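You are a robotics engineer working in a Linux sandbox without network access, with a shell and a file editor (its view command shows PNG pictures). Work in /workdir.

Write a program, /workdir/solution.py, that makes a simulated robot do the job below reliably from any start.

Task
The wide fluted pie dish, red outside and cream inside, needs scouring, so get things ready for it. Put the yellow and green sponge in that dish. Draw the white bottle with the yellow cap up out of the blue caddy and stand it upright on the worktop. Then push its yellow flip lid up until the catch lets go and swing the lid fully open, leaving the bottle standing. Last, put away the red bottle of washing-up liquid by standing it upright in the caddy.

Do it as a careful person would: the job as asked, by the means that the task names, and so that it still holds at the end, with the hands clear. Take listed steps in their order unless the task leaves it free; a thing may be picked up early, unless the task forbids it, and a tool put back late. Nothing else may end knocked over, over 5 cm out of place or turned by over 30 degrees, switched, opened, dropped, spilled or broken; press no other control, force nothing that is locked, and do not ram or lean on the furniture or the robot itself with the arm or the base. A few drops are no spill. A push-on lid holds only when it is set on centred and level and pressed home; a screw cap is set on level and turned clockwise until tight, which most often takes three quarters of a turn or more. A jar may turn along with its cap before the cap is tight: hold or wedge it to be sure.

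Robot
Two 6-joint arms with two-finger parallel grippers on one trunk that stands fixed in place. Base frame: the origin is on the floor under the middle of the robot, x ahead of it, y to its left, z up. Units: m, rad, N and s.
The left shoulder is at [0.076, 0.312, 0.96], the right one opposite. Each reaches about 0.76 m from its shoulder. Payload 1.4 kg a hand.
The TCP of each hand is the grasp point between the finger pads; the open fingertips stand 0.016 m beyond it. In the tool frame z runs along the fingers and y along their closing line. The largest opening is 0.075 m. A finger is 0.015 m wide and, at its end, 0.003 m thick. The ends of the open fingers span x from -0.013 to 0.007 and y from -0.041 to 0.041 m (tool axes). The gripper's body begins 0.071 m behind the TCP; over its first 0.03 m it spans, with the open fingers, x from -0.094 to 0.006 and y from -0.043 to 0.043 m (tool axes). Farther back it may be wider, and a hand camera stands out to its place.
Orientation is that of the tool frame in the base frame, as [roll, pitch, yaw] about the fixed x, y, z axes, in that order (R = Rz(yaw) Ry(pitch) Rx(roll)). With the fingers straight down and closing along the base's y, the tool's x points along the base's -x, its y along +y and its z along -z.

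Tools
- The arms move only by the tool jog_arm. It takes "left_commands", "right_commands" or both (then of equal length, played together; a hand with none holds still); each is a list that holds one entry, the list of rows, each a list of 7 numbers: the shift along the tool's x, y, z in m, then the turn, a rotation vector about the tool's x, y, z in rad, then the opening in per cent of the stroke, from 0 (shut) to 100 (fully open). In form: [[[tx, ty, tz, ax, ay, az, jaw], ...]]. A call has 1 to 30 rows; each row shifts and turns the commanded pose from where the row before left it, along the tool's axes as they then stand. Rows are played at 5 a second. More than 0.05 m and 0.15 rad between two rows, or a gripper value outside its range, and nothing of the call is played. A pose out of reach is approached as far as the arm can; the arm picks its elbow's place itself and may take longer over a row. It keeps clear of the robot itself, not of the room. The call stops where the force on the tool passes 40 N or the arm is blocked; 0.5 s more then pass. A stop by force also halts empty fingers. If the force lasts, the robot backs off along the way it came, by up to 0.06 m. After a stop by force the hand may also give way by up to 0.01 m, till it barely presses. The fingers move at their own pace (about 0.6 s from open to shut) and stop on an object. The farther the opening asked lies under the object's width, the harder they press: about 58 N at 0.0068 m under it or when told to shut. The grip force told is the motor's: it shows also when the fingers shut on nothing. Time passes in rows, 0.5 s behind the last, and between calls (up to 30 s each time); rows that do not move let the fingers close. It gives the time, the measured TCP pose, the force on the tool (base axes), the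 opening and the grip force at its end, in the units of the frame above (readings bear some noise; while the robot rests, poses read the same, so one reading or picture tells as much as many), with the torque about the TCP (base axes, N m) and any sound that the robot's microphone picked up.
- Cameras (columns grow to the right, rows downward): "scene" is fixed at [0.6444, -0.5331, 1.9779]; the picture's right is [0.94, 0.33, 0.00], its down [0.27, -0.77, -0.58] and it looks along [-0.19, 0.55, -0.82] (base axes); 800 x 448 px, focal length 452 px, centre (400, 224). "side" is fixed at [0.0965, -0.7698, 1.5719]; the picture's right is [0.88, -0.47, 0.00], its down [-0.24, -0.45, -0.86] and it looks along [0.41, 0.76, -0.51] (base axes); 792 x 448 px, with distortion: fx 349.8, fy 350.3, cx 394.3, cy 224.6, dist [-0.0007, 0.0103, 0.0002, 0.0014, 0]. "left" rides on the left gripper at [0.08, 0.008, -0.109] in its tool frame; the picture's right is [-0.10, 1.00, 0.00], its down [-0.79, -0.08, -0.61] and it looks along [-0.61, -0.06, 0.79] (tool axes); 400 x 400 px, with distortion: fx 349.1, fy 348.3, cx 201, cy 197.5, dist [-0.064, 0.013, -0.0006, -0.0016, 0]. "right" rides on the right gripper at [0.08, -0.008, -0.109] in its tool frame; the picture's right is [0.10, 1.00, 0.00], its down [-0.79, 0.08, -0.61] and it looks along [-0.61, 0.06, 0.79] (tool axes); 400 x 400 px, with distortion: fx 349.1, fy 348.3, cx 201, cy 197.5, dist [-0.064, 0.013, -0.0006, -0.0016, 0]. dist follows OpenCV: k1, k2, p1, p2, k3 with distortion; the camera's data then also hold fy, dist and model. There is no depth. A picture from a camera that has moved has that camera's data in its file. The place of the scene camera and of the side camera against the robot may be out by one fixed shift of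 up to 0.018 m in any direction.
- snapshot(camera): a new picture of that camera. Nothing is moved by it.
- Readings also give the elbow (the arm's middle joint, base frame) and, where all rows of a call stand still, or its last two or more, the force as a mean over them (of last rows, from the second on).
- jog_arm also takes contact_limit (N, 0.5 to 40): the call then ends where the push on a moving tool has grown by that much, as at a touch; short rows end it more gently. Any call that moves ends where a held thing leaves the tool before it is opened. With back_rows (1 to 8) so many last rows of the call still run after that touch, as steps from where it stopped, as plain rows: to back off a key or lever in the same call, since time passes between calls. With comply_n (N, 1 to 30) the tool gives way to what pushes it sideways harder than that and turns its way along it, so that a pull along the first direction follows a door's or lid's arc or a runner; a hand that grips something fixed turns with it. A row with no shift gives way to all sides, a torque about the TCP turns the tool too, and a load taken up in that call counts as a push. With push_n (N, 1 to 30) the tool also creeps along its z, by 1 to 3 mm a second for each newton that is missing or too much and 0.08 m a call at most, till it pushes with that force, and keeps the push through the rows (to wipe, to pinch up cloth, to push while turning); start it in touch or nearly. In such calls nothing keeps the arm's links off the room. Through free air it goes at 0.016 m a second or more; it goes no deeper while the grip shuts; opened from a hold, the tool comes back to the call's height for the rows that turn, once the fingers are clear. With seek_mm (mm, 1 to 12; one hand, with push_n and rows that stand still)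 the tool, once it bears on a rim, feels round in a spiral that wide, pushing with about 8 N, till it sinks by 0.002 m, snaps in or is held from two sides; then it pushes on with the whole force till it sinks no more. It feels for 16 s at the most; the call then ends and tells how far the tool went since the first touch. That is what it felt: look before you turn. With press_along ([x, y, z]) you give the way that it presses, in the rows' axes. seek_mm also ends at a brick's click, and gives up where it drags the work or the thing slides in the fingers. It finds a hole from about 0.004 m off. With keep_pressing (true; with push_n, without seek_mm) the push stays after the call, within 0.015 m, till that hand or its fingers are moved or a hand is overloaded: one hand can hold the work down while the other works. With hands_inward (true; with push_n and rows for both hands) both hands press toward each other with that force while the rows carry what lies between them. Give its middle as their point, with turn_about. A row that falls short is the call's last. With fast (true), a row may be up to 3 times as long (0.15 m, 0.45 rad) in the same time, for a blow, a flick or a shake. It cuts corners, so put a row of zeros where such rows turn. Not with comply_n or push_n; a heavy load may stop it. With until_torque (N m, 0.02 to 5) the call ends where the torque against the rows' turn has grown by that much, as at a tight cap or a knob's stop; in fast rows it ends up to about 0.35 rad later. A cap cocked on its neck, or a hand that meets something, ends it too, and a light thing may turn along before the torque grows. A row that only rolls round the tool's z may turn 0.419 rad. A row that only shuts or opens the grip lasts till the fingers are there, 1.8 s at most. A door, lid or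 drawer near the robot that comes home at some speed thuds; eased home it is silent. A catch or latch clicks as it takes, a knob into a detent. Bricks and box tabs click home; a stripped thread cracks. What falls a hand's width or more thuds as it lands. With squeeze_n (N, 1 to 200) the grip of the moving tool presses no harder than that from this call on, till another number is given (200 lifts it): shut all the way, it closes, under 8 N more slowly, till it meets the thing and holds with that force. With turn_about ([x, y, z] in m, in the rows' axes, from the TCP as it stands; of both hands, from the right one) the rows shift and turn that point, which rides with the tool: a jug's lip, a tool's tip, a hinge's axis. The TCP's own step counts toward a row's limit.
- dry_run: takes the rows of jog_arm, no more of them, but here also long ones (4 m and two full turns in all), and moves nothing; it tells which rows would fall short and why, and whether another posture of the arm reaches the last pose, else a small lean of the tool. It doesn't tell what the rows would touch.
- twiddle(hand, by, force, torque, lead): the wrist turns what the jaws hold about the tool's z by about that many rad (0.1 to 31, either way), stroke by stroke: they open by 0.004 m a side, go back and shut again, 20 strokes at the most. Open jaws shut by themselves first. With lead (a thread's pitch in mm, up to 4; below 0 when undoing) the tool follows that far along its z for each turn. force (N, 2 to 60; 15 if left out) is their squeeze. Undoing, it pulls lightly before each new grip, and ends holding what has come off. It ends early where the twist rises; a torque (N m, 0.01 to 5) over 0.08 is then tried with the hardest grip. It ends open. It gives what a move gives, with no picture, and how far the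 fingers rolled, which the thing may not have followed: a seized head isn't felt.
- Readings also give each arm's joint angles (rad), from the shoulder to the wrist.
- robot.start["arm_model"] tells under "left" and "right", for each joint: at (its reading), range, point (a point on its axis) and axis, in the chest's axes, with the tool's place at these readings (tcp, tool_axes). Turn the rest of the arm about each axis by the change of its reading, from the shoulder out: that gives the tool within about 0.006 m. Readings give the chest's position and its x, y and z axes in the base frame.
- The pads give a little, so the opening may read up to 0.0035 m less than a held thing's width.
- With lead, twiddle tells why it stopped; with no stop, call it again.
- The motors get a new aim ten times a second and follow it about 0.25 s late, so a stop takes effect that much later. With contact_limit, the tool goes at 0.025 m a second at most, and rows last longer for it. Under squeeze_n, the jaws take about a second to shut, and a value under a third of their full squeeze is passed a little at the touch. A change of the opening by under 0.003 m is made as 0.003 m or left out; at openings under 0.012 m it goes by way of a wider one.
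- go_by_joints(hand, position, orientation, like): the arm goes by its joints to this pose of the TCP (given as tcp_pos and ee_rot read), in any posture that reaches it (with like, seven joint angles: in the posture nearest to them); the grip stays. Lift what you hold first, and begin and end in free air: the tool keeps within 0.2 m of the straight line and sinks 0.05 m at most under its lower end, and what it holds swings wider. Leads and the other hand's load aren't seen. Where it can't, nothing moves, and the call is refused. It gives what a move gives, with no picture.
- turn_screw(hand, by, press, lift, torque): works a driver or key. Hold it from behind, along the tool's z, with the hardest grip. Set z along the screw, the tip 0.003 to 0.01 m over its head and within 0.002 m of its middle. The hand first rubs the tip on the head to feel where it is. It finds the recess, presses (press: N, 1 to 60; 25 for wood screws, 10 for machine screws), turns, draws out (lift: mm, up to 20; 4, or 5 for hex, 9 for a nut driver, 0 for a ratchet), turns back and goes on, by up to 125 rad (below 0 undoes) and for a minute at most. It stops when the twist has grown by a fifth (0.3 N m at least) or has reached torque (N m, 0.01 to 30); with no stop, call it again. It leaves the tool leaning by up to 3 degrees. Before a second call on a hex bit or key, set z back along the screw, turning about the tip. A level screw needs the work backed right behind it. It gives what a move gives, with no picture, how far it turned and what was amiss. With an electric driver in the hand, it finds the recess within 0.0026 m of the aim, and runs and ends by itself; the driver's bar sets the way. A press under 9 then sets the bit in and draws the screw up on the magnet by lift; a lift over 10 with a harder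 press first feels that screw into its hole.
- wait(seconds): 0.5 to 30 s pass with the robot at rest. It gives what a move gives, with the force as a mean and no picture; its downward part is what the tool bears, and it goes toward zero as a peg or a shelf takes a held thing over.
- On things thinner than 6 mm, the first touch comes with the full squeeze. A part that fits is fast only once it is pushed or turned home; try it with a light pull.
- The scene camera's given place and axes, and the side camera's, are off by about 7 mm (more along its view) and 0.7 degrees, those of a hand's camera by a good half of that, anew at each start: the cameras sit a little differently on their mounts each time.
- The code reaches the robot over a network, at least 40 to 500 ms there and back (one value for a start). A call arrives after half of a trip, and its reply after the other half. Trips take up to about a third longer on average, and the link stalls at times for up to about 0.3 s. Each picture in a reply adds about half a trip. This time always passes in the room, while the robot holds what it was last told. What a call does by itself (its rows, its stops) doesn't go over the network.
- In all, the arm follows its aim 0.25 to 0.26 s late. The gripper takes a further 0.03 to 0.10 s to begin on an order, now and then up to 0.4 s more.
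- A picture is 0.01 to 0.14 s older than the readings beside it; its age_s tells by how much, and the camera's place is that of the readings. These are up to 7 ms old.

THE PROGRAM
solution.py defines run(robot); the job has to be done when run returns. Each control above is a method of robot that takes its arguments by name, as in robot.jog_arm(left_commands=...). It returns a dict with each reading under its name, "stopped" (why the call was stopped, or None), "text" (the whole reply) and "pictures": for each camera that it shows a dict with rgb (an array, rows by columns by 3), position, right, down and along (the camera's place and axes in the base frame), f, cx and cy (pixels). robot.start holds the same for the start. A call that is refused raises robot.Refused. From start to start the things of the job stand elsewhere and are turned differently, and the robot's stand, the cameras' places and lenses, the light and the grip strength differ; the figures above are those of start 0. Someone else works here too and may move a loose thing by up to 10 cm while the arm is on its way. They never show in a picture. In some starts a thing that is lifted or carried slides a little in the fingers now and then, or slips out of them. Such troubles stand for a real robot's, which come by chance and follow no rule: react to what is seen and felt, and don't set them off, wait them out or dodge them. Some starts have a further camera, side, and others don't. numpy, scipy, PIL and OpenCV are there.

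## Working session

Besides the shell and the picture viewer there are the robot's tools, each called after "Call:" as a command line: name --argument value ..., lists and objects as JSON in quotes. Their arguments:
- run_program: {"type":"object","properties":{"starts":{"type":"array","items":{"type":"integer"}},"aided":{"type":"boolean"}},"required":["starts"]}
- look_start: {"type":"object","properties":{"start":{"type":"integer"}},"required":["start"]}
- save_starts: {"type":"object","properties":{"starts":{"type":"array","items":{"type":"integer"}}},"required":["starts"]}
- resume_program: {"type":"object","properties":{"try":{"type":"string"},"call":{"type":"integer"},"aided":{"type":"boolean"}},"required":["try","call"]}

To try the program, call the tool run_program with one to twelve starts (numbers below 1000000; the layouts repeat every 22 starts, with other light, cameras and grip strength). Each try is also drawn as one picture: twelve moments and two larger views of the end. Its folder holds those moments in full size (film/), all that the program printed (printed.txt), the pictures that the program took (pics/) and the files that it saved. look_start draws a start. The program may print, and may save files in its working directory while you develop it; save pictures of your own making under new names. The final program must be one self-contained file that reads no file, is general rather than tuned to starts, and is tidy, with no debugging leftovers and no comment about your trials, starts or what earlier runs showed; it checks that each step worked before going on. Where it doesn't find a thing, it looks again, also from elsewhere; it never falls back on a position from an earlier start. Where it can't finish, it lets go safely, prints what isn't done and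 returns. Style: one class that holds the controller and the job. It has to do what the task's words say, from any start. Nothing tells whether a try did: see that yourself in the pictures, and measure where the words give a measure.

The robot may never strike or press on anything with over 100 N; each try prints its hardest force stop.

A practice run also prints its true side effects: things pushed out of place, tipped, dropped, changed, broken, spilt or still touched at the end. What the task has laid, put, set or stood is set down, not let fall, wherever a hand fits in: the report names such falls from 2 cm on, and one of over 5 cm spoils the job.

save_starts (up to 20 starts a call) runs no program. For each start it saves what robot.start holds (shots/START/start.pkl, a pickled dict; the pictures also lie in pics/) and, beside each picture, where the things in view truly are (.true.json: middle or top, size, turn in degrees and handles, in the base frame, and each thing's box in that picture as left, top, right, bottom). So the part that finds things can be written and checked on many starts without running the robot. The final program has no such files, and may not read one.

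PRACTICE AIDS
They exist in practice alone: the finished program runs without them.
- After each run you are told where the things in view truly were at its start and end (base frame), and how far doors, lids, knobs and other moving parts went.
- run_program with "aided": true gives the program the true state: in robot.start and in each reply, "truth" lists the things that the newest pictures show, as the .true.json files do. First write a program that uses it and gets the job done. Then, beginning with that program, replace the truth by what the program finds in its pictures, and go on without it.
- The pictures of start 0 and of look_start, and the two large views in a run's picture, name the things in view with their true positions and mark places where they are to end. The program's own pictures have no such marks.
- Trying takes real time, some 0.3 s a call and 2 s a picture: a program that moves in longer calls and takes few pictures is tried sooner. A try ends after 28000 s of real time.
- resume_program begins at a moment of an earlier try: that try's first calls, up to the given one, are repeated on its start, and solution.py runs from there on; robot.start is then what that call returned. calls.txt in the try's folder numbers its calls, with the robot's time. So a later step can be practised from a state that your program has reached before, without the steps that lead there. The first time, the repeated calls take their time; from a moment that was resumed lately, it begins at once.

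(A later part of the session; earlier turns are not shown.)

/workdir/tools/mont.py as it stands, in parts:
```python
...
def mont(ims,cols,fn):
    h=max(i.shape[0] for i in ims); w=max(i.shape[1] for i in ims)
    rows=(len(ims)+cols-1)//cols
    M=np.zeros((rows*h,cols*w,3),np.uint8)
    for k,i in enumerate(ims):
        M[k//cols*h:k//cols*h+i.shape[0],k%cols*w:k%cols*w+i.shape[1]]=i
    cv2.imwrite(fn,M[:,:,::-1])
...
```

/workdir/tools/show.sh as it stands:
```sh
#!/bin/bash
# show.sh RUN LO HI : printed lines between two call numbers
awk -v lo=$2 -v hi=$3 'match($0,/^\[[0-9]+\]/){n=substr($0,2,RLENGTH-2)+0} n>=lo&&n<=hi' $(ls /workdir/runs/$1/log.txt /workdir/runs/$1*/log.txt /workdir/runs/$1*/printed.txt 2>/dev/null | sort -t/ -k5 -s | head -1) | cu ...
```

Call:
run_program --starts '[16,34,17,18,19,20,21,14]' --aided true

```text
start 16: the program ran to its end; ended at 301 s after 148 calls; force stops 0; side effects: none; picture: runs/033_start16/film.png
truly, at the start (base frame, m): sponge middle [0.441, -0.124, 0.939]; pie dish middle [0.665, -0.251, 0.945], turned 7.0 degrees; cream cleaner middle [0.508, 0.05, 1.03], turned -90.0 degrees; main worktop top [0.74, -0.26, 0.923], turned -90.0 degrees; cream cleaner flip lid middle [0.508, 0.05, 1.137], turned to -0.0 degrees (shut 0.0, open 150.0); washing-up liquid middle [0.48, -0.261, 1.035], turned -78.0 degrees; carry caddy middle [0.567, 0.14, 1.028], turned -90.0 degrees; cutlery drawer middle [0.575, 0.299, 0.718], slid to 0.0 (shut 0.0, open 0.42); grey-blue bowl middle [0.517, -0.65, 0.965], turned -90.0 degrees; left crockery cupboard door middle [0.409, -0.276, 0.462], turned to 0.0 degrees (shut 0.0, open 100.0)
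truly, at the end (base frame, m): sponge middle [0.656, -0.233, 0.946]; pie dish middle [0.665, -0.251, 0.945], turned 7.0 degrees; cream cleaner middle [0.431, -0.27, 1.026], turned -65.0 degrees; main worktop top [0.74, -0.26, 0.923], turned -90.0 degrees; cream cleaner flip lid middle [0.467, -0.253, 1.137], turned to 150.0 degrees (shut 0.0, open 150.0); washing-up liquid middle [0.502, 0.199, 1.039], turned -56.0 degrees; carry caddy middle [0.567, 0.14, 1.028], turned -90.0 degrees
truly, parts that move: cream cleaner flip lid turns from 0 (shut) to 150 (open) degrees: -0 at the start, -0 to 150 on the way, 150 at the end; cutlery drawer slides from 0 (shut) to 420 (open) mm: 0 at the start, 0 to 0 on the way, 0 at the end; left crockery cupboard door turns from 0 (shut) to 100 (open) degrees: 0 at the start, 0 to 0 on the way, 0 at the end; front lid clip turns from 0 (shut) to 90 (open) degrees: 0 at the start, 0 to 0 on the way, 0 at the end; right lid clip turns from 0 (shut) to 90 (open) degrees: 0 at the start, 0 to 0 on the way, 0 at the end; left lid clip turns from 0 (shut) to 90 (open) degrees: 0 at the start, 0 to 0 on the way, 0 at the end; back lid clip turns from 0 (shut) to 90 (open) degrees: 0 at the start, 0 to 0 on the way, 0 at the end
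Next: put the sponge in the dish
Next: stand the white bottle on the worktop
Next: stand the white bottle on the worktop
Next: open the flip lid
Trouble: the white bottle is not as it was expected
Next: open the flip lid
Next: stand the red bottle in the caddy
The job is done.

start 34: the program ran to its end; ended at 401 s after 160 calls; force stops 0; side effects: none; picture: runs/033_start34/film.png
truly, at the start (base frame, m): sponge middle [0.441, -0.105, 0.939]; pie dish middle [0.652, -0.14, 0.945], turned -174.0 degrees; cream cleaner middle [0.505, 0.15, 1.03], turned -90.0 degrees; main worktop top [0.74, -0.16, 0.923], turned -90.0 degrees; cream cleaner flip lid middle [0.505, 0.15, 1.137], turned to -0.0 degrees (shut 0.0, open 150.0); washing-up liquid middle [0.454, -0.269, 1.035], turned 164.0 degrees; carry caddy middle [0.564, 0.24, 1.028], turned -90.0 degrees; grey-blue bowl middle [0.514, -0.55, 0.965], turned -90.0 degrees
truly, at the end (base frame, m): sponge middle [0.637, -0.152, 0.946]; pie dish middle [0.652, -0.14, 0.945], turned -174.0 degrees; cream cleaner middle [0.452, -0.049, 1.026], turned -50.0 degrees; main worktop top [0.74, -0.16, 0.923], turned -90.0 degrees; cream cleaner flip lid middle [0.482, -0.023, 1.137], turned to 150.0 degrees (shut 0.0, open 150.0); washing-up liquid middle [0.488, 0.112, 1.039], turned 139.0 degrees; carry caddy middle [0.564, 0.24, 1.028], turned -90.0 degrees; grey-blue bowl middle [0.514, -0.55, 0.965], turned -90.0 degrees
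truly, parts that move: cream cleaner flip lid turns from 0 (shut) to 150 (open) degrees: -0 at the start, -0 to 150 on the way, 150 at the end; cutlery drawer slides from 0 (shut) to 420 (open) mm: 0 at the start, 0 to 0 on the way, 0 at the end; front lid clip turns from 0 (shut) to 90 (open) degrees: 0 at the start, 0 to 0 on the way, 0 at the end; right lid clip turns from 0 (shut) to 90 (open) degrees: 0 at the start, 0 to 0 on the way, 0 at the end; left lid clip turns from 0 (shut) to 90 (open) degrees: 0 at the start, 0 to 0 on the way, 0 at the end; back lid clip turns from 0 (shut) to 90 (open) degrees: 0 at the start, 0 to 0 on the way, 0 at the end
[9] look_for sponge
Next: put the sponge in the dish
Next: stand the white bottle on the worktop
Next: open the flip lid
Next: stand the red bottle in the caddy
Trouble: the red bottle is not as it was expected
Next: stand the red bottle in the caddy
[123] look_for red bottle
Next: stand the red bottle up again
Trouble: there is no room to stand the red bottle up
[133] look_for sponge
Next: stand the red bottle up again
Trouble: there is no room to stand the red bottle up
Next: stand the red bottle up again
Trouble: there is no room to stand the red bottle up
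Next: stand the red bottle up again
Trouble: there is no room to stand the red bottle up
Next: stand the red bottle up again
Trouble: there is no room to stand the red bottle up
Next: stand the red bottle up again
Trouble: there is no room to stand the red bottle up
too many troubles

start 17: the program ran to its end; ended at 223 s after 113 calls; force stops 0; side effects: none; picture: runs/033_start17/film.png
truly, at the start (base frame, m): sponge middle [0.443, -0.072, 0.939]; pie dish middle [0.672, -0.285, 0.945], turned -82.0 degrees; cream cleaner middle [0.493, 0.1, 1.03], turned -90.0 degrees; main worktop top [0.74, -0.21, 0.923], turned -90.0 degrees; cream cleaner flip lid middle [0.493, 0.1, 1.137], turned to -0.0 degrees (shut 0.0, open 150.0); washing-up liquid middle [0.449, -0.294, 1.035], turned -122.0 degrees; carry caddy middle [0.552, 0.19, 1.028], turned -90.0 degrees; cutlery drawer middle [0.575, 0.349, 0.718], slid to 0.0 (shut 0.0, open 0.42); grey-blue bowl middle [0.502, -0.6, 0.965], turned -90.0 degrees; left crockery cupboard door middle [0.409, -0.226, 0.462], turned to 0.0 degrees (shut 0.0, open 100.0)
truly, at the end (base frame, m): sponge middle [0.661, -0.277, 0.946]; pie dish middle [0.672, -0.285, 0.945], turned -82.0 degrees; cream cleaner middle [0.431, -0.112, 1.026], turned -50.0 degrees; main worktop top [0.74, -0.21, 0.923], turned -90.0 degrees; cream cleaner flip lid middle [0.462, -0.087, 1.137], turned to 150.0 degrees (shut 0.0, open 150.0); washing-up liquid middle [0.48, 0.083, 1.039], turned -101.0 degrees; carry caddy middle [0.552, 0.19, 1.028], turned -90.0 degrees; grey-blue bowl middle [0.502, -0.6, 0.965], turned -90.0 degrees
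truly, parts that move: cream cleaner flip lid turns from 0 (shut) to 150 (open) degrees: -0 at the start, -0 to 150 on the way, 150 at the end; cutlery drawer slides from 0 (shut) to 420 (open) mm: 0 at the start, 0 to 0 on the way, 0 at the end; left crockery cupboard door turns from 0 (shut) to 100 (open) degrees: 0 at the start, 0 to 0 on the way, 0 at the end; front lid clip turns from 0 (shut) to 90 (open) degrees: 0 at the start, 0 to 0 on the way, 0 at the end; right lid clip turns from 0 (shut) to 90 (open) degrees: 0 at the start, 0 to 0 on the way, 0 at the end; left lid clip turns from 0 (shut) to 90 (open) degrees: 0 at the start, 0 to 0 on the way, 0 at the end; kitchen scale tare button slides from 0 (shut) to 2 (open) mm: -0 at the start, -0 to -0 on the way, -0 at the end; back lid clip turns from 0 (shut) to 90 (open) degrees: 0 at the start, 0 to 0 on the way, 0 at the end
Next: put the sponge in the dish
Next: stand the white bottle on the worktop
Next: open the flip lid
Next: stand the red bottle in the caddy
The job is done.

start 18: the program ran to its end; ended at 311 s after 174 calls; force stops 0; side effects: none; picture: runs/033_start18/film.png
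truly, at the start (base frame, m): sponge middle [0.421, -0.024, 0.939]; pie dish middle [0.682, -0.205, 0.945], turned 90.0 degrees; cream cleaner middle [0.541, 0.204, 1.03], turned -90.0 degrees; main worktop top [0.74, -0.06, 0.923], turned -90.0 degrees; cream cleaner flip lid middle [0.541, 0.204, 1.137], turned to -0.0 degrees (shut 0.0, open 150.0); washing-up liquid middle [0.416, -0.158, 1.035], turned -121.0 degrees; carry caddy middle [0.6, 0.294, 1.028], turned -90.0 degrees; grey-blue bowl middle [0.55, -0.496, 0.965], turned -90.0 degrees; cutlery drawer middle [0.575, 0.499, 0.718], slid to 0.0 (shut 0.0, open 0.42)
truly, at the end (base frame, m): sponge middle [0.663, -0.207, 0.946]; pie dish middle [0.682, -0.205, 0.945], turned 90.0 degrees; cream cleaner middle [0.45, -0.119, 1.026], turned -80.0 degrees; main worktop top [0.74, -0.06, 0.923], turned -90.0 degrees; cream cleaner flip lid middle [0.489, -0.112, 1.137], turned to 150.0 degrees (shut 0.0, open 150.0); washing-up liquid middle [0.541, 0.203, 1.039], turned -100.0 degrees; carry caddy middle [0.6, 0.294, 1.028], turned -90.0 degrees; grey-blue bowl middle [0.55, -0.496, 0.965], turned -90.0 degrees
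truly, parts that move: cream cleaner flip lid turns from 0 (shut) to 150 (open) degrees: -0 at the start, -0 to 150 on the way, 150 at the end; cutlery drawer slides from 0 (shut) to 420 (open) mm: 0 at the start, 0 to 0 on the way, 0 at the end; front lid clip turns from 0 (shut) to 90 (open) degrees: 0 at the start, 0 to 0 on the way, 0 at the end; left lid clip turns from 0 (shut) to 90 (open) degrees: 0 at the start, 0 to 0 on the way, 0 at the end; right lid clip turns from 0 (shut) to 90 (open) degrees: 0 at the start, 0 to 0 on the way, 0 at the end
Next: put the sponge in the dish
Next: put the sponge in the dish
Next: stand the white bottle on the worktop
  !!stopped 57 stopped (left hand): the held thing left the tool; the commanded pose is now the measured one
Trouble: the left arm stopped: stopped (left hand): the held thing left the tool; the commanded pose is now the measured one
Next: stand the white bottle on the worktop
  !!stopped 73 stopped (left hand): the held thing left the tool; the commanded pose is now the measured one
Trouble: the left arm stopped: stopped (left hand): the held thing left the tool; the commanded pose is now the measured one
Next: stand the white bottle on the worktop
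  !!stopped 89 stopped (left hand): the held thing left the tool; the commanded pose is now the measured one
Trouble: the left arm stopped: stopped (left hand): the held thing left the tool; the commanded pose is now the measured one
Next: stand the white bottle on the worktop
Next: open the flip lid
Next: stand the red bottle in the caddy
The job is done.

start 19: the program ran to its end; ended at 339 s after 161 calls; force stops 0; side effects: none; picture: runs/033_start19/film.png
truly, at the start (base frame, m): sponge middle [0.453, -0.027, 0.939]; pie dish middle [0.644, -0.247, 0.945], turned 0.0 degrees; cream cleaner middle [0.478, 0.15, 1.03], turned -90.0 degrees; main worktop top [0.74, -0.16, 0.923], turned -90.0 degrees; cream cleaner flip lid middle [0.478, 0.15, 1.137], turned to -0.0 degrees (shut 0.0, open 150.0); washing-up liquid middle [0.467, -0.177, 1.035], turned -92.0 degrees; carry caddy middle [0.537, 0.24, 1.028], turned -90.0 degrees; grey-blue bowl middle [0.487, -0.55, 0.965], turned -90.0 degrees
truly, at the end (base frame, m): sponge middle [0.625, -0.254, 0.946]; pie dish middle [0.644, -0.247, 0.945], turned 0.0 degrees; cream cleaner middle [0.432, -0.228, 1.026], turned -107.0 degrees; main worktop top [0.74, -0.16, 0.923], turned -90.0 degrees; cream cleaner flip lid middle [0.47, -0.24, 1.137], turned to 150.0 degrees (shut 0.0, open 150.0); washing-up liquid middle [0.471, 0.179, 1.039], turned -102.0 degrees; carry caddy middle [0.535, 0.269, 1.028], turned -91.0 degrees; grey-blue bowl middle [0.487, -0.55, 0.965], turned -90.0 degrees
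truly, parts that move: cream cleaner flip lid turns from 0 (shut) to 150 (open) degrees: -0 at the start, -0 to 150 on the way, 150 at the end; cutlery drawer slides from 0 (shut) to 420 (open) mm: 0 at the start, 0 to 0 on the way, 0 at the end; oven function knob turns from 0 (shut) to 315 (open) degrees: 135 at the start, 135 to 135 on the way, 135 at the end; front lid clip turns from 0 (shut) to 90 (open) degrees: 0 at the start, 0 to 0 on the way, 0 at the end; left lid clip turns from 0 (shut) to 90 (open) degrees: 0 at the start, 0 to 0 on the way, 0 at the end; right lid clip turns from 0 (shut) to 90 (open) degrees: 0 at the start, 0 to 0 on the way, 0 at the end
Next: put the sponge in the dish
Next: put the sponge in the dish
Trouble: the sponge is not as it was expected
Next: put the sponge in the dish
Next: stand the white bottle on the worktop
Next: open the flip lid
Trouble: the white bottle is not as it was expected
  [100] MOVED carry caddy (2,18,0) 0
  [101] MOVED carry caddy (-4,11,0) 0
Next: open the flip lid
Next: stand the red bottle in the caddy
The job is done.

start 20: the program ran to its end; ended at 195 s after 112 calls; force stops 0; side effects: none; picture: runs/033_start20/film.png
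truly, at the start (base frame, m): sponge middle [0.427, 0.017, 0.939]; pie dish middle [0.709, -0.003, 0.945], turned 84.0 degrees; cream cleaner middle [0.475, 0.25, 1.03], turned -90.0 degrees; main worktop top [0.74, -0.06, 0.923], turned -90.0 degrees; cream cleaner flip lid middle [0.475, 0.25, 1.137], turned to -0.0 degrees (shut 0.0, open 150.0); washing-up liquid middle [0.43, -0.205, 1.035], turned -150.0 degrees; carry caddy middle [0.534, 0.34, 1.028], turned -90.0 degrees; grey-blue bowl middle [0.484, -0.45, 0.965], turned -90.0 degrees; kitchen scale middle [0.709, -0.44, 0.932], turned -90.0 degrees
truly, at the end (base frame, m): sponge middle [0.698, -0.011, 0.946]; pie dish middle [0.709, -0.003, 0.945], turned 84.0 degrees; cream cleaner middle [0.431, 0.002, 1.026], turned -53.0 degrees; cream cleaner flip lid middle [0.462, 0.026, 1.137], turned to 150.0 degrees (shut 0.0, open 150.0); washing-up liquid middle [0.471, 0.242, 1.039], turned -76.0 degrees; carry caddy middle [0.534, 0.34, 1.028], turned -90.0 degrees; grey-blue bowl middle [0.484, -0.45, 0.965], turned -90.0 degrees
truly, parts that move: cream cleaner flip lid turns from 0 (shut) to 150 (open) degrees: -0 at the start, -0 to 150 on the way, 150 at the end; cutlery drawer slides from 0 (shut) to 420 (open) mm: 0 at the start, 0 to 0 on the way, 0 at the end; front lid clip turns from 0 (shut) to 90 (open) degrees: 0 at the start, 0 to 0 on the way, 0 at the end; right lid clip turns from 0 (shut) to 90 (open) degrees: 0 at the start, 0 to 0 on the way, 0 at the end; left lid clip turns from 0 (shut) to 90 (open) degrees: 0 at the start, 0 to 0 on the way, 0 at the end; back lid clip turns from 0 (shut) to 90 (open) degrees: 0 at the start, 0 to 0 on the way, 0 at the end
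Next: put the sponge in the dish
Next: stand the white bottle on the worktop
Next: open the flip lid
Next: stand the red bottle in the caddy
The job is done.

start 21: the program ran to its end; ended at 257 s after 113 calls; force stops 0; side effects: none; picture: runs/033_start21/film.png
truly, at the start (base frame, m): sponge middle [0.41, -0.056, 0.939]; pie dish middle [0.653, -0.323, 0.945], turned 85.0 degrees; cream cleaner middle [0.541, 0.094, 1.03], turned -90.0 degrees; main worktop top [0.74, -0.26, 0.923], turned -90.0 degrees; cream cleaner flip lid middle [0.541, 0.094, 1.137], turned to -0.0 degrees (shut 0.0, open 150.0); washing-up liquid middle [0.46, -0.254, 1.035], turned 61.0 degrees; carry caddy middle [0.6, 0.184, 1.028], turned -90.0 degrees; cutlery drawer middle [0.575, 0.299, 0.718], slid to 0.0 (shut 0.0, open 0.42); grey-blue bowl middle [0.55, -0.606, 0.965], turned -90.0 degrees; left crockery cupboard door middle [0.409, -0.276, 0.462], turned to 0.0 degrees (shut 0.0, open 100.0)
truly, at the end (base frame, m): sponge middle [0.641, -0.341, 0.946]; pie dish middle [0.653, -0.323, 0.945], turned 85.0 degrees; cream cleaner middle [0.448, -0.089, 1.026], turned -61.0 degrees; main worktop top [0.74, -0.26, 0.923], turned -90.0 degrees; cream cleaner flip lid middle [0.483, -0.069, 1.137], turned to 150.0 degrees (shut 0.0, open 150.0); washing-up liquid middle [0.535, 0.094, 1.039], turned 85.0 degrees; carry caddy middle [0.6, 0.184, 1.028], turned -90.0 degrees
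truly, parts that move: cream cleaner flip lid turns from 0 (shut) to 150 (open) degrees: -0 at the start, -0 to 150 on the way, 150 at the end; cutlery drawer slides from 0 (shut) to 420 (open) mm: 0 at the start, 0 to 0 on the way, 0 at the end; left crockery cupboard door turns from 0 (shut) to 100 (open) degrees: 0 at the start, 0 to 0 on the way, 0 at the end; front lid clip turns from 0 (shut) to 90 (open) degrees: 0 at the start, 0 to 0 on the way, 0 at the end; right lid clip turns from 0 (shut) to 90 (open) degrees: 0 at the start, 0 to 0 on the way, 0 at the end; left lid clip turns from 0 (shut) to 90 (open) degrees: 0 at the start, 0 to 0 on the way, 0 at the end; back lid clip turns from 0 (shut) to 90 (open) degrees: 0 at the start, 0 to 0 on the way, 0 at the end
Next: put the sponge in the dish
Next: stand the white bottle on the worktop
Next: open the flip lid
Next: stand the red bottle in the caddy
The job is done.

start 14: the program ran to its end; ended at 296 s after 147 calls; force stops 0; side effects: none; picture: runs/033_start14/film.png
truly, at the start (base frame, m): sponge middle [0.403, -0.041, 0.939]; pie dish middle [0.696, -0.283, 0.945], turned 12.0 degrees; cream cleaner middle [0.541, 0.095, 1.03], turned -90.0 degrees; main worktop top [0.74, -0.16, 0.923], turned -90.0 degrees; cream cleaner flip lid middle [0.541, 0.095, 1.137], turned to -0.0 degrees (shut 0.0, open 150.0); washing-up liquid middle [0.397, -0.287, 1.035], turned -70.0 degrees; carry caddy middle [0.6, 0.185, 1.028], turned -90.0 degrees; grey-blue bowl middle [0.55, -0.605, 0.965], turned -90.0 degrees; cutlery drawer middle [0.575, 0.399, 0.718], slid to 0.0 (shut 0.0, open 0.42)
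truly, at the end (base frame, m): sponge middle [0.677, -0.272, 0.946]; pie dish middle [0.696, -0.283, 0.945], turned 12.0 degrees; cream cleaner middle [0.44, -0.165, 1.026], turned -71.0 degrees; main worktop top [0.74, -0.16, 0.923], turned -90.0 degrees; cream cleaner flip lid middle [0.478, -0.152, 1.137], turned to 150.0 degrees (shut 0.0, open 150.0); washing-up liquid middle [0.535, 0.281, 1.039], turned -79.0 degrees; carry caddy middle [0.6, 0.185, 1.028], turned -90.0 degrees
truly, parts that move: cream cleaner flip lid turns from 0 (shut) to 150 (open) degrees: -0 at the start, -0 to 150 on the way, 150 at the end; cutlery drawer slides from 0 (shut) to 420 (open) mm: 0 at the start, 0 to 0 on the way, 0 at the end; front lid clip turns from 0 (shut) to 90 (open) degrees: 0 at the start, 0 to 0 on the way, 0 at the end; right lid clip turns from 0 (shut) to 90 (open) degrees: 0 at the start, 0 to 0 on the way, 0 at the end; left lid clip turns from 0 (shut) to 90 (open) degrees: 0 at the start, 0 to 0 on the way, 0 at the end; back lid clip turns from 0 (shut) to 90 (open) degrees: 0 at the start, 0 to 0 on the way, 0 at the end
Next: put the sponge in the dish
Next: put the sponge in the dish
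Next: stand the white bottle on the worktop
  !!stopped 59 stopped (left hand): the held thing left the tool; the commanded pose is now the measured one
Trouble: the left arm stopped: stopped (left hand): the held thing left the tool; the commanded pose is now the measured one
Next: stand the white bottle on the worktop
Next: open the flip lid
Next: stand the red bottle in the caddy
The job is done.
```

```bash
cd /workdir && grep -n "Trouble\|Next" runs/033_start16/log.txt | head; grep -B14 -A16 "Trouble" runs/033_start16/log.txt | cut -c1-230
```

```text
14:Next: put the sponge in the dish
40:Next: stand the white bottle on the worktop
77:Next: stand the white bottle on the worktop
102:Next: open the flip lid
106:Trouble: the white bottle is not as it was expected
113:Next: open the flip lid
147:Next: stand the red bottle in the caddy
      TRUE d(0.665,-0.251,0.923,7) c(0.567,0.140,0.923,-90) w(0.429,-0.268,0.966,-66) r(0.501,-0.125,0.923,-54) s(0.656,-0.233,0.930,143) tilts [('cream', 2)] lid 0.3
[78] 174.5 R set_down>line p=(443,-260,1140) hp=33,5 e=(-0,1,-2) 0.7d aim=(-1,2,54) w=7.2 gap=39.0
[79] 175.4 R set_down>line p=(444,-260,1118) hp=32,5 e=(1,0,-2) 0.7d aim=(5,-0,48) w=7.2 gap=39.0
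[80] 176.3 R set_down>lower>line p=(446,-260,1111) hp=32,3 e=(2,1,14) 1.9d aim=(3,-2,10) w=7.2 gap=39.0
[81] 178.0 R set_down>lower>line p=(445,-261,1111) hp=32,5 e=(1,-0,-0) 0.7d aim=(-2,0,4) w=7.2 gap=39.0
[82] 179.5 R jaws (0.075,) gap=75.0 force=0.0 e=(-0,0,-2)
[83] 182.0 R set_down>let_go>line p=(368,-306,1117) hp=33,6 e=(-0,2,-2) 0.9d aim=(-3,0,-2) w=0.0 gap=75.0
[84] 184.8 R set_down>let_go>park>travel>swing p=(280,-300,1183) hp=0,29 e=(-0,-0,3) 0.9d aim=(-2,0,1) w=0.0 gap=75.0
[85] survey True unsure [] w(0.438,-0.231,0.923,-65)(8,39) r(0.506,-0.089,0.923,-76)(5,36) c(0.572,0.163,0.923,-90)(5,23) d(0.672,-0.213,0.923,-90)(7,38) s(0.664,-0.199,0.931,142)(8,34)
      TRUE d(0.665,-0.251,0.923,7) c(0.567,0.140,0.923,-90) w(0.430,-0.270,0.923,-65) r(0.501,-0.125,0.923,-54) s(0.656,-0.233,0.930,143) tilts [] lid -0.0
Next: open the flip lid
  choice [0.13  0.034 0.22 ] margin 31
[86] 190.1 L open_lid>close_in>travel>swing p=(385,-186,1082) hp=-65,2 e=(1,-1,0) 0.0d aim=(-2,-1,-6) w=0.0 gap=74.4
[87] sight L white bottle (0.426,-0.269,0.933,-64) reach 0.06 lean [-2.   1.5] sup 0.79  offset (-12,-38,10) vs true (-4,1,10) 1
Trouble: the white bottle is not as it was expected
[89] 192.8 R jaws (0.075,) gap=75.0 force=0.1 e=(1,-0,-0)
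[91] 194.9 L jaws (0.075,) gap=74.4 force=0.1 e=(0,0,1)
[92] 197.2 L recover>let_go>line p=(347,-104,1084) hp=-65,2 e=(-0,1,-2) 0.5d aim=(1,3,4) w=0.0 gap=74.4
[93] 201.1 L recover>let_go>park>travel>swing p=(277,304,1181) hp=1,29 e=(-3,4,1) 1.1d aim=(-1,-1,3) w=0.0 gap=74.4
[94] survey False unsure [] w(0.438,-0.231,0.923,-64)(8,39) r(0.506,-0.089,0.923,-76)(5,36) c(0.572,0.163,0.923,-90)(5,23) d(0.672,-0.213,0.923,-90)(7,38) s(0.664,-0.199,0.931,142)(8,34)
      TRUE d(0.665,-0.251,0.923,7) c(0.567,0.140,0.923,-90) w(0.430,-0.270,0.923,-65) r(0.501,-0.125,0.923,-54) s(0.656,-0.233,0.930,143) tilts [] lid -0.0
Next: open the flip lid
  choice [0.13  0.027 0.217] margin 30
[95] 206.8 L open_lid>close_in>travel>swing p=(372,-148,1065) hp=-64,2 e=(3,1,-2) 0.9d aim=(-2,-2,-5) w=0.0 gap=74.4
[96] sight L white bottle (0.427,-0.268,0.934,-65) reach 0.06 lean [-1.1  1.9] sup 0.81  offset (-11,-37,11) vs true (-3,2,11) 0
[97] 209.1 L open_lid>close_in>line p=(392,-194,1070) hp=-64,1 e=(0,-1,4) 0.6d aim=(-0,-3,-4) w=0.0 gap=74.4
[98] sight L white bottle (0.426,-0.269,0.933,-65) reach 0.025 lean [-2.2  1.5] sup 0.74  offset (-12,-38,10) vs true (-4,1,10) 0
[99] 212.1 L open_lid>close_in>line p=(422,-262,1066) hp=-65,1 e=(-1,-0,3) 0.2d aim=(-0,-3,-5) w=0.0 gap=74.4
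[100] 213.5 L jaws (0, 200) gap=45.0 force=57.8 e=(-1,-0,3)
[101] 215.2 R jaws (0,) gap=0.0 force=40.0 e=(1,-0,-0)
[102] 220.2 R open_lid>travel>swing p=(351,-310,1123) hp=38,0 e=(-0,-2,-4) 0.7d aim=(0,0,-2) w=0.0 gap=0.0
```

```bash
cd /workdir && tools/show.sh 033_start34 92 136 250
```

```text
[93] 230.9 L jaws (0.075,) gap=74.9 force=0.1 e=(0,0,0)
[94] 233.5 L recover>let_go>line p=(350,-112,1134) hp=-59,1 e=(1,2,-1) 0.2d aim=(-1,2,4) w=0.0 gap=74.9
[95] 237.6 L recover>let_go>park>travel>swing p=(278,300,1181) hp=0,29 e=(-2,-1,1) 0.5d aim=(-1,1,3) w=0.0 gap=74.9
[96] survey True unsure [] w(0.445,-0.074,0.923,-52)(-7,-25) r(0.449,-0.284,0.930,-35)(-5,-15) c(0.562,0.220,0.923,-90)(-2,-20) d(0.653,-0.177,0.923,-90)(1,-37) s(0.632,-0.184,0.931,-4)(-5,-32)
      TRUE d(0.652,-0.140,0.923,-174) c(0.564,0.240,0.923,-90) w(0.452,-0.049,0.923,-50) r(0.454,-0.269,0.923,164) s(0.637,-0.152,0.930,175) tilts [] lid 150.0
Next: stand the red bottle in the caddy
  plan (('red bottle', 'right', 'caddy'),) [ 0.663  0.046  0.     0.     0.11  -0.065  0.174  0.     0.209] margin 22 cost 0.80
[97] 242.9 R pick_up>close_in>travel>swing p=(377,-319,1138) hp=38,3 e=(0,-4,-6) 0.5d aim=(-0,-0,-1) w=0.0 gap=74.9
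[98] sight R red bottle (0.462,-0.261,0.941,-34) reach 0.06 lean [-2.1 -2.6] sup 0.79  offset (13,23,18) vs true (8,8,18) -18
[99] 246.2 R pick_up>close_in>line p=(428,-286,1139) hp=38,2 e=(1,2,1) 0.5d aim=(2,-1,4) w=0.0 gap=74.9
[100] sight R red bottle (0.455,-0.261,0.942,-33) reach 0.025 lean [-1.8 -3.8] sup 0.68  offset (6,23,19) vs true (1,8,19) -17
[101] 249.5 R pick_up>close_in>line p=(457,-261,1142) hp=38,2 e=(1,-1,3) 0.2d aim=(1,2,1) w=0.0 gap=74.9
[102] 251.6 R jaws (0, 200) gap=28.1 force=54.2 e=(1,-0,3)
[103] 252.8 R pick_up>line p=(458,-260,1164) hp=38,2 e=(2,0,1) 0.2d aim=(-4,2,43) w=5.0 gap=28.1
[104] 254.0 R pick_up>line p=(457,-260,1184) hp=38,3 e=(1,0,0) 0.4d aim=(-1,1,37) w=4.7 gap=28.1
  follow off 5 offset (8,28,19)
[105] survey False unsure ['red bottle'] w(0.445,-0.074,0.923,-52)(-7,-25) r(0.448,-0.290,0.923,-33)(-6,-20) c(0.562,0.220,0.923,-90)(-2,-20) d(0.653,-0.177,0.923,-90)(1,-37) s(0.632,-0.184,0.931,-4)(-5,-32)
      TRUE d(0.652,-0.140,0.923,-174) c(0.564,0.240,0.923,-90) w(0.452,-0.049,0.923,-50) r(0.454,-0.270,0.964,164) s(0.637,-0.152,0.930,175) tilts [] lid 150.0
  replan (('red bottle', 'right', 'caddy'),) [-2.094  0.004  0.     0.     0.112 -0.065  0.174  0.     0.243] margin 21 cost 0.85
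[111] 263.4 R set_down>travel>swing p=(465,143,1292) hp=16,-7 e=(-8,14,-6) 2.0d aim=(-2,-26,57) w=4.5 gap=27.6
  follow off 0 offset (8,28,19)
[112] survey False unsure ['red bottle'] w(0.445,-0.074,0.923,-52)(-7,-25) r(0.487,0.123,0.927,-55)(12,-5) c(0.562,0.220,0.923,-90)(-2,-20) d(0.653,-0.177,0.923,-90)(1,-37) s(0.632,-0.184,0.931,-4)(-5,-32)
      TRUE d(0.652,-0.140,0.923,-174) c(0.564,0.240,0.923,-90) w(0.452,-0.049,0.923,-50) r(0.475,0.128,1.058,138) s(0.637,-0.152,0.930,175) tilts [('washi', 8)] lid 150.0
[113] 265.3 R set_down>settle p=(477,128,1297) hp=13,-7 e=(4,-2,-1) 0.3d aim=(-12,-23,60) w=4.5 gap=27.3
[114] 266.5 R set_down>settle p=(476,129,1291) hp=14,-6 e=(3,-0,-7) 1.3d aim=(-11,-20,57) w=4.5 gap=27.3
[115] 267.9 R set_down>line p=(485,135,1238) hp=14,-3 e=(1,3,-8) 0.9d aim=(-8,-17,64) w=4.5 gap=27.3
[117] 270.2 R set_down>line p=(500,134,1180) hp=14,-0 e=(-0,-2,11) 1.6d aim=(-0,-3,36) w=4.5 gap=27.3
[118] 273.1 R set_down>lower>line p=(506,135,1156) hp=14,-1 e=(0,-2,29) 4.5d aim=(2,-0,-1) w=4.5 gap=27.3
[119] 275.4 R set_down>lower>line p=(508,139,1156) hp=14,3 e=(1,2,-1) 1.3d aim=(1,-3,8) w=4.5 gap=27.3
[120] 277.2 R jaws (0.075,) gap=74.9 force=0.0 e=(2,1,3)
[121] 279.8 R set_down>let_go>line p=(422,112,1162) hp=13,3 e=(3,-4,1) 0.4d aim=(-3,-2,7) w=0.0 gap=74.9
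[122] 284.6 R set_down>let_go>park>travel>swing p=(278,-300,1184) hp=0,28 e=(-2,0,4) 2.0d aim=(-1,-0,-2) w=0.0 gap=74.9
[123] survey False unsure ['red bottle'] w(0.445,-0.074,0.923,-52)(-7,-25) r(0.497,0.115,0.927,-56)(9,3) c(0.562,0.220,0.923,-90)(-2,-20) d(0.653,-0.177,0.923,-90)(1,-37) s(0.632,-0.184,0.931,-4)(-5,-32)
      TRUE d(0.652,-0.140,0.923,-174) c(0.564,0.240,0.923,-90) w(0.452,-0.049,0.923,-50) r(0.488,0.112,0.927,139) s(0.637,-0.152,0.930,175) tilts [] lid 150.0
[123] look_for red bottle
[124] 291.6 R take_stock>look_for>travel>swing p=(295,-189,1122) hp=26,60 e=(-0,1,2) 0.5d aim=(-0,-0,1) w=0.0 gap=74.9
[126] 303.4 R take_stock>look_for>park>travel>swing p=(279,-302,1183) hp=-1,29 e=(-1,-2,3) 0.9d aim=(-2,-1,-4) w=0.0 gap=74.9
[126] found (0.604,-0.173,0.877,-117) 90 true (0.488,0.112,0.927,139)
Next: stand the red bottle up again
  choice [-2.001  0.378 -0.087 -0.331  0.12 ] margin -99
  choice [-0.767  0.848 -0.062  0.584  0.05 ] margin -35
Trouble: there is no room to stand the red bottle up
[128] 306.6 R jaws (0.075,) gap=74.9 force=0.0 e=(0,0,-0)
[129] 307.9 R recover>let_go>park>travel>swing p=(278,-300,1181) hp=-0,30 e=(-2,-0,1) 0.3d aim=(-2,0,-4) w=0.0 gap=74.9
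[131] 310.6 L jaws (0.075,) gap=74.9 force=0.1 e=(1,0,-0)
[132] 311.8 L recover>let_go>park>travel>swing p=(282,301,1176) hp=-0,31 e=(3,1,-4) 1.0d aim=(-0,0,-4) w=0.0 gap=74.9
[133] survey False unsure ['sponge'] w(0.445,-0.074,0.923,-52)(-7,-25) r(0.604,-0.173,0.931,-117)/90(116,-285) c(0.562,0.220,0.923,-90)(-2,-20) d(0.653,-0.177,0.923,-90)(1,-37) s(0.632,-0.184,0.931,-4)(-5,-32)
      TRUE d(0.652,-0.140,0.923,-174) c(0.564,0.240,0.923,-90) w(0.452,-0.049,0.923,-50) r(0.488,0.112,0.927,139) s(0.637,-0.152,0.930,175) tilts [] lid 150.0
[133] look_for sponge
[134] 323.4 R take_stock>look_for>travel>swing p=(296,-190,1121) hp=25,60 e=(1,0,1) 0.4d aim=(0,1,-1) w=0.0 gap=74.9
[136] 342.1 R take_stock>look_for>park>travel>swing p=(280,-300,1180) hp=-0,30 e=(-0,-0,-0) 0.3d aim=(-1,-1,-2) w=0.0 gap=74.9
[136] found (0.521,-0.021,0.885,-47) -90 true (0.637,-0.152,0.930,175)
Next: stand the red bottle up again
  choice [ 1.003  0.378 -0.087 -0.326  0.12 ] margin -99
  choice [-0.512  0.848 -0.06   0.595  0.049] margin -35
Trouble: there is no room to stand the red bottle up
```

```bash
cd /workdir && ls runs/033_start34/pics | tr '\n' ' '; cat tools/pics.py; cat tools/mkset.py tools/dset.py tools/sv2.py tools/mont.py
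```

```text
000_left.json 000_left.png 000_right.json 000_right.png 000_scene.json 000_scene.png 000_side.json 000_side.png 006_scene.json 006_scene.png 009_right.json 009_right.png 011_scene.json 011_scene.png 014_right.json 014_right.png 018_right.json 018_right.png 021_right.json 021_right.png 027_scene.json 027_scene.png 030_scene.json 030_scene.png 042_scene.json 042_scene.png 045_left.json 045_left.png 047_left.json 047_left.png 054_scene.json 054_scene.png 062_scene.json 062_scene.png 072_scene.json 072_scene.png 074_left.json 074_left.png 077_left.json 077_left.png 083_right.json 083_right.png 085_right.json 085_right.png 091_right.json 091_right.png 098_right.json 098_right.png 107_scene.json 107_scene.png 109_left.json 109_left.png 118_scene.json 118_scene.png 120_right.json 120_right.png 122_right.json 122_right.png 128_scene.json 128_scene.png 135_scene.json 135_scene.png 147_scene.json 147_scene.png 149_right.json 149_right.png 158_scene.json 158_scene.png 160_right.json 160_right.png 168_scene.json 168_scene.png 174_scene.json 174_scene.png 180_scene.json 180_scene.png 186_scene.json 186_scene.png import sys,glob,cv2,numpy as np
sys.path.insert(0,'tools')
from mont import mont
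run=sys.argv[1]; pat=sys.argv[2].split(','); cols=int(sys.argv[3]); sc=float(sys.argv[4]) if len(sys.argv)>4 else 1
lo,hi=(map(int,sys.argv[5].split('-')) if len(sys.argv)>5 else (1,9999))
fs=sorted(f for p in pat for f in glob.glob(f'runs/{run}*/pics/*_{p}.png'))
ims=[]
for f in fs:
    n=int(f.split('/')[-1].split('_')[0])
    if not lo<=n<=hi: continue
    im=cv2.resize(cv2.imread(f)[:,:,::-1],None,fx=sc,fy=sc,interpolation=cv2.INTER_CUBIC if sc>1 else cv2.INTER_AREA).copy()
    cv2.putText(im,f.split('/')[-1][:-4],(5,18),0,0.55,(255,0,255),2); ims.append(im)
mont(ims,cols,'view/p.png'); print(len(ims))
"""mkset.py RUN...: store the hand sightings and scene pictures of dev runs under data/"""
from replay import *
os.makedirs('/workdir/data',exist_ok=True)
for d in sys.argv[1:]:
    run=os.path.basename(d.rstrip('/'))
    if not os.path.exists(f'/workdir/runs/{run}/log.pkl') or os.path.exists(f'/workdir/data/{run}.pkl'): continue
    lf=f'/workdir/runs/{run}/log.txt'; txt=open(lf if os.path.exists(lf) else f'/workdir/runs/{run}/printed.txt').read()
    what={int(a):(b,r) for a,b,r in re.findall(r'\[(\d+)\] sight \w (white bottle|red bottle|sponge|caddy|dish)(.*)',txt)}
    out=[]
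    try:
        for c,cam,j,T,lid in shots(run):
            p=j.picture(cam)
            e=dict(run=run,call=c,cam=cam,pic=p,T=T,lid=lid,things=dict(j.things),reading={k:v for k,v in j.reading.items() if k not in('pictures','truth','text')},
                   arms=j.arms,jlid=j.lid,pushes=j.lid_pushes,unsure=set(j.unsure),truth=j.truth)
            if c in what:
                e['name']=what[c][0]; e['reach']=float((re.findall(r'reach ([0-9.]+)',what[c][1]) or [0.04])[0]); e['old']=what[c][1]
            out.append(e)
    except Exception as x: print(run,'failed',repr(x)); continue
    pickle.dump(out,open(f'/workdir/data/{run}.pkl','wb')); print(run,len(out))
from dims import *
import job
import copy,os,re
def mm(v): return '('+','.join(f'{x*1e3:.0f}' for x in v)+')'
class R:
    class Refused(Exception): pass
def entries(pat='*',test=lambda e:True):
    for f in sorted(glob.glob(f'/workdir/data/{pat}.pkl')):
        for e in pickle.load(open(f,'rb')):
            if test(e): yield e
def job_of(e):
    r=R(); r.start=e['reading']; j=Job(r)
    for h in e['arms']: j.arms[h].__dict__.update(copy.deepcopy(e['arms'][h].__dict__))
    j.things=copy.deepcopy(e['things']); j.lid=e['jlid']; j.lid_pushes=e['pushes']; j.unsure=set(e['unsure']); j.picture=lambda c:e['pic']
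    return j
"""force the posture search on the at-rest scene pictures"""
from dset import *
TN={'white bottle':'cream cleaner','red bottle':'washing-up liquid'}
seen=set()
for e in entries(sys.argv[1],lambda e:e['cam']=='scene' and not any(a.holds for a in e['arms'].values()) and e['things']):
    j=job_of(e); T=e['T']; orig=j.recognise; o=[]
    def rec(view,name,*a):
        key=(e['run'][4:],name,tuple(T[name][:2].round(2)) if name in T else 0)
        if THINGS[name].tilts and key not in seen and name in j.things:
            seen.add(key); t=time.time(); r=[]
            for tilt in [0,*THINGS[name].tilts]:
                th=posture(name,tilt,j.lid); s=find(view,th,j.things[name],0.26); r.append('-' if s is None else f'{coverage(view,th.shape,s):.0f}')
            o.append(f"{name[0]}{e['truth'].get(TN.get(name,name),{}).get('tilt') or ''}:{'/'.join(r)}({time.time()-t:.0f}s)")
        return orig(view,name,False)
    j.recognise=rec; j.survey(True)
    if o: print(e['run'],e['call'],*o,flush=True)
import pickle,numpy as np,cv2,sys
def mont(ims,cols,fn):
    h=max(i.shape[0] for i in ims); w=max(i.shape[1] for i in ims)
    rows=(len(ims)+cols-1)//cols
    M=np.zeros((rows*h,cols*w,3),np.uint8)
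    for k,i in enumerate(ims):
        M[k//cols*h:k//cols*h+i.shape[0],k%cols*w:k%cols*w+i.shape[1]]=i
    cv2.imwrite(fn,M[:,:,::-1])
if __name__=='__main__':
  for b in range(4):
    ims=[]
    for i in range(b*6,b*6+6):
        s=pickle.load(open(f'shots/{i}/start.pkl','rb'))
        im=s['pictures']['scene']['rgb'].copy()
        cv2.putText(im,str(i),(10,30),0,1,(255,0,0),2)
        ims.append(im)
    mont(ims,2,f'view/scene{b}.png')
```

```bash
cd /workdir && python3 - <<'E'
import sys; sys.path.insert(0,'tools')
from mont import *
d='runs/033_start34/pics/'
L=lambda f:cv2.imread(d+f+'.png')[:,:,::-1]
mont([L('147_scene'),np.hstack([L('149_right'),L('160_right')]),L('135_scene'),L('000_side')],2,'view/p.png')
E
grep -n "Trouble" -B8 runs/033_start34/log.txt | head -24 | cut -c1-220
```

```text
97-[84] 210.9 L open_lid>let_go>line p=(386,33,1069) hp=-53,3 e=(2,3,-1) 0.3d aim=(-1,1,-2) w=0.0 gap=74.9
98-[85] 215.4 L open_lid>let_go>park>travel>swing p=(281,301,1183) hp=1,30 e=(1,1,3) 0.7d aim=(-3,1,0) w=0.0 gap=74.9
99-[86] survey True unsure [] w(0.445,-0.074,0.923,-52)(-7,-25) r(0.446,-0.299,0.923,-17)(-8,-30) c(0.562,0.220,0.923,-90)(-2,-20) d(0.653,-0.177,0.923,-90)(1,-37) s(0.632,-0.184,0.931,-4)(-5,-32)
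100-      TRUE d(0.652,-0.140,0.923,-174) c(0.564,0.240,0.923,-90) w(0.452,-0.049,0.923,-50) r(0.454,-0.269,0.923,164) s(0.637,-0.152,0.930,175) tilts [] lid 150.0
101-Next: stand the red bottle in the caddy
102-  plan (('red bottle', 'left', 'caddy'),) [-1.026  0.024  0.     0.    -0.039 -0.063  0.001  0.     0.196] margin 25 cost 0.82
103-[87] 222.9 L pick_up>close_in>travel>swing p=(395,-191,1134) hp=-59,1 e=(-2,1,1) 0.4d aim=(1,-2,-7) w=0.0 gap=74.9
104-[88] sight L red bottle (0.469,-0.301,0.965,-21) reach 0.06 lean [-0.5  2.4] sup 0.72  offset (22,2,35) vs true (15,-32,42) -5
105:Trouble: the red bottle is not as it was expected
--
141-      TRUE d(0.652,-0.140,0.923,-174) c(0.564,0.240,0.923,-90) w(0.452,-0.049,0.923,-50) r(0.488,0.112,0.927,139) s(0.637,-0.152,0.930,175) tilts [] lid 150.0
142-[123] look_for red bottle
143-[124] 291.6 R take_stock>look_for>travel>swing p=(295,-189,1122) hp=26,60 e=(-0,1,2) 0.5d aim=(-0,-0,1) w=0.0 gap=74.9
144-[126] 303.4 R take_stock>look_for>park>travel>swing p=(279,-302,1183) hp=-1,29 e=(-1,-2,3) 0.9d aim=(-2,-1,-4) w=0.0 gap=74.9
145-[126] found (0.604,-0.173,0.877,-117) 90 true (0.488,0.112,0.927,139)
146-Next: stand the red bottle up again
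147-  choice [-2.001  0.378 -0.087 -0.331  0.12 ] margin -99
148-  choice [-0.767  0.848 -0.062  0.584  0.05 ] margin -35
149:Trouble: there is no room to stand the red bottle up
--
155-      TRUE d(0.652,-0.140,0.923,-174) c(0.564,0.240,0.923,-90) w(0.452,-0.049,0.923,-50) r(0.488,0.112,0.927,139) s(0.637,-0.152,0.930,175) tilts [] lid 150.0
156-[133] look_for sponge
157-[134] 323.4 R take_stock>look_for>travel>swing p=(296,-190,1121) hp=25,60 e=(1,0,1) 0.4d aim=(0,1,-1) w=0.0 gap=74.9
158-[136] 342.1 R take_stock>look_for>park>travel>swing p=(280,-300,1180) hp=-0,30 e=(-0,-0,-0) 0.3d aim=(-1,-1,-2) w=0.0 gap=74.9
```

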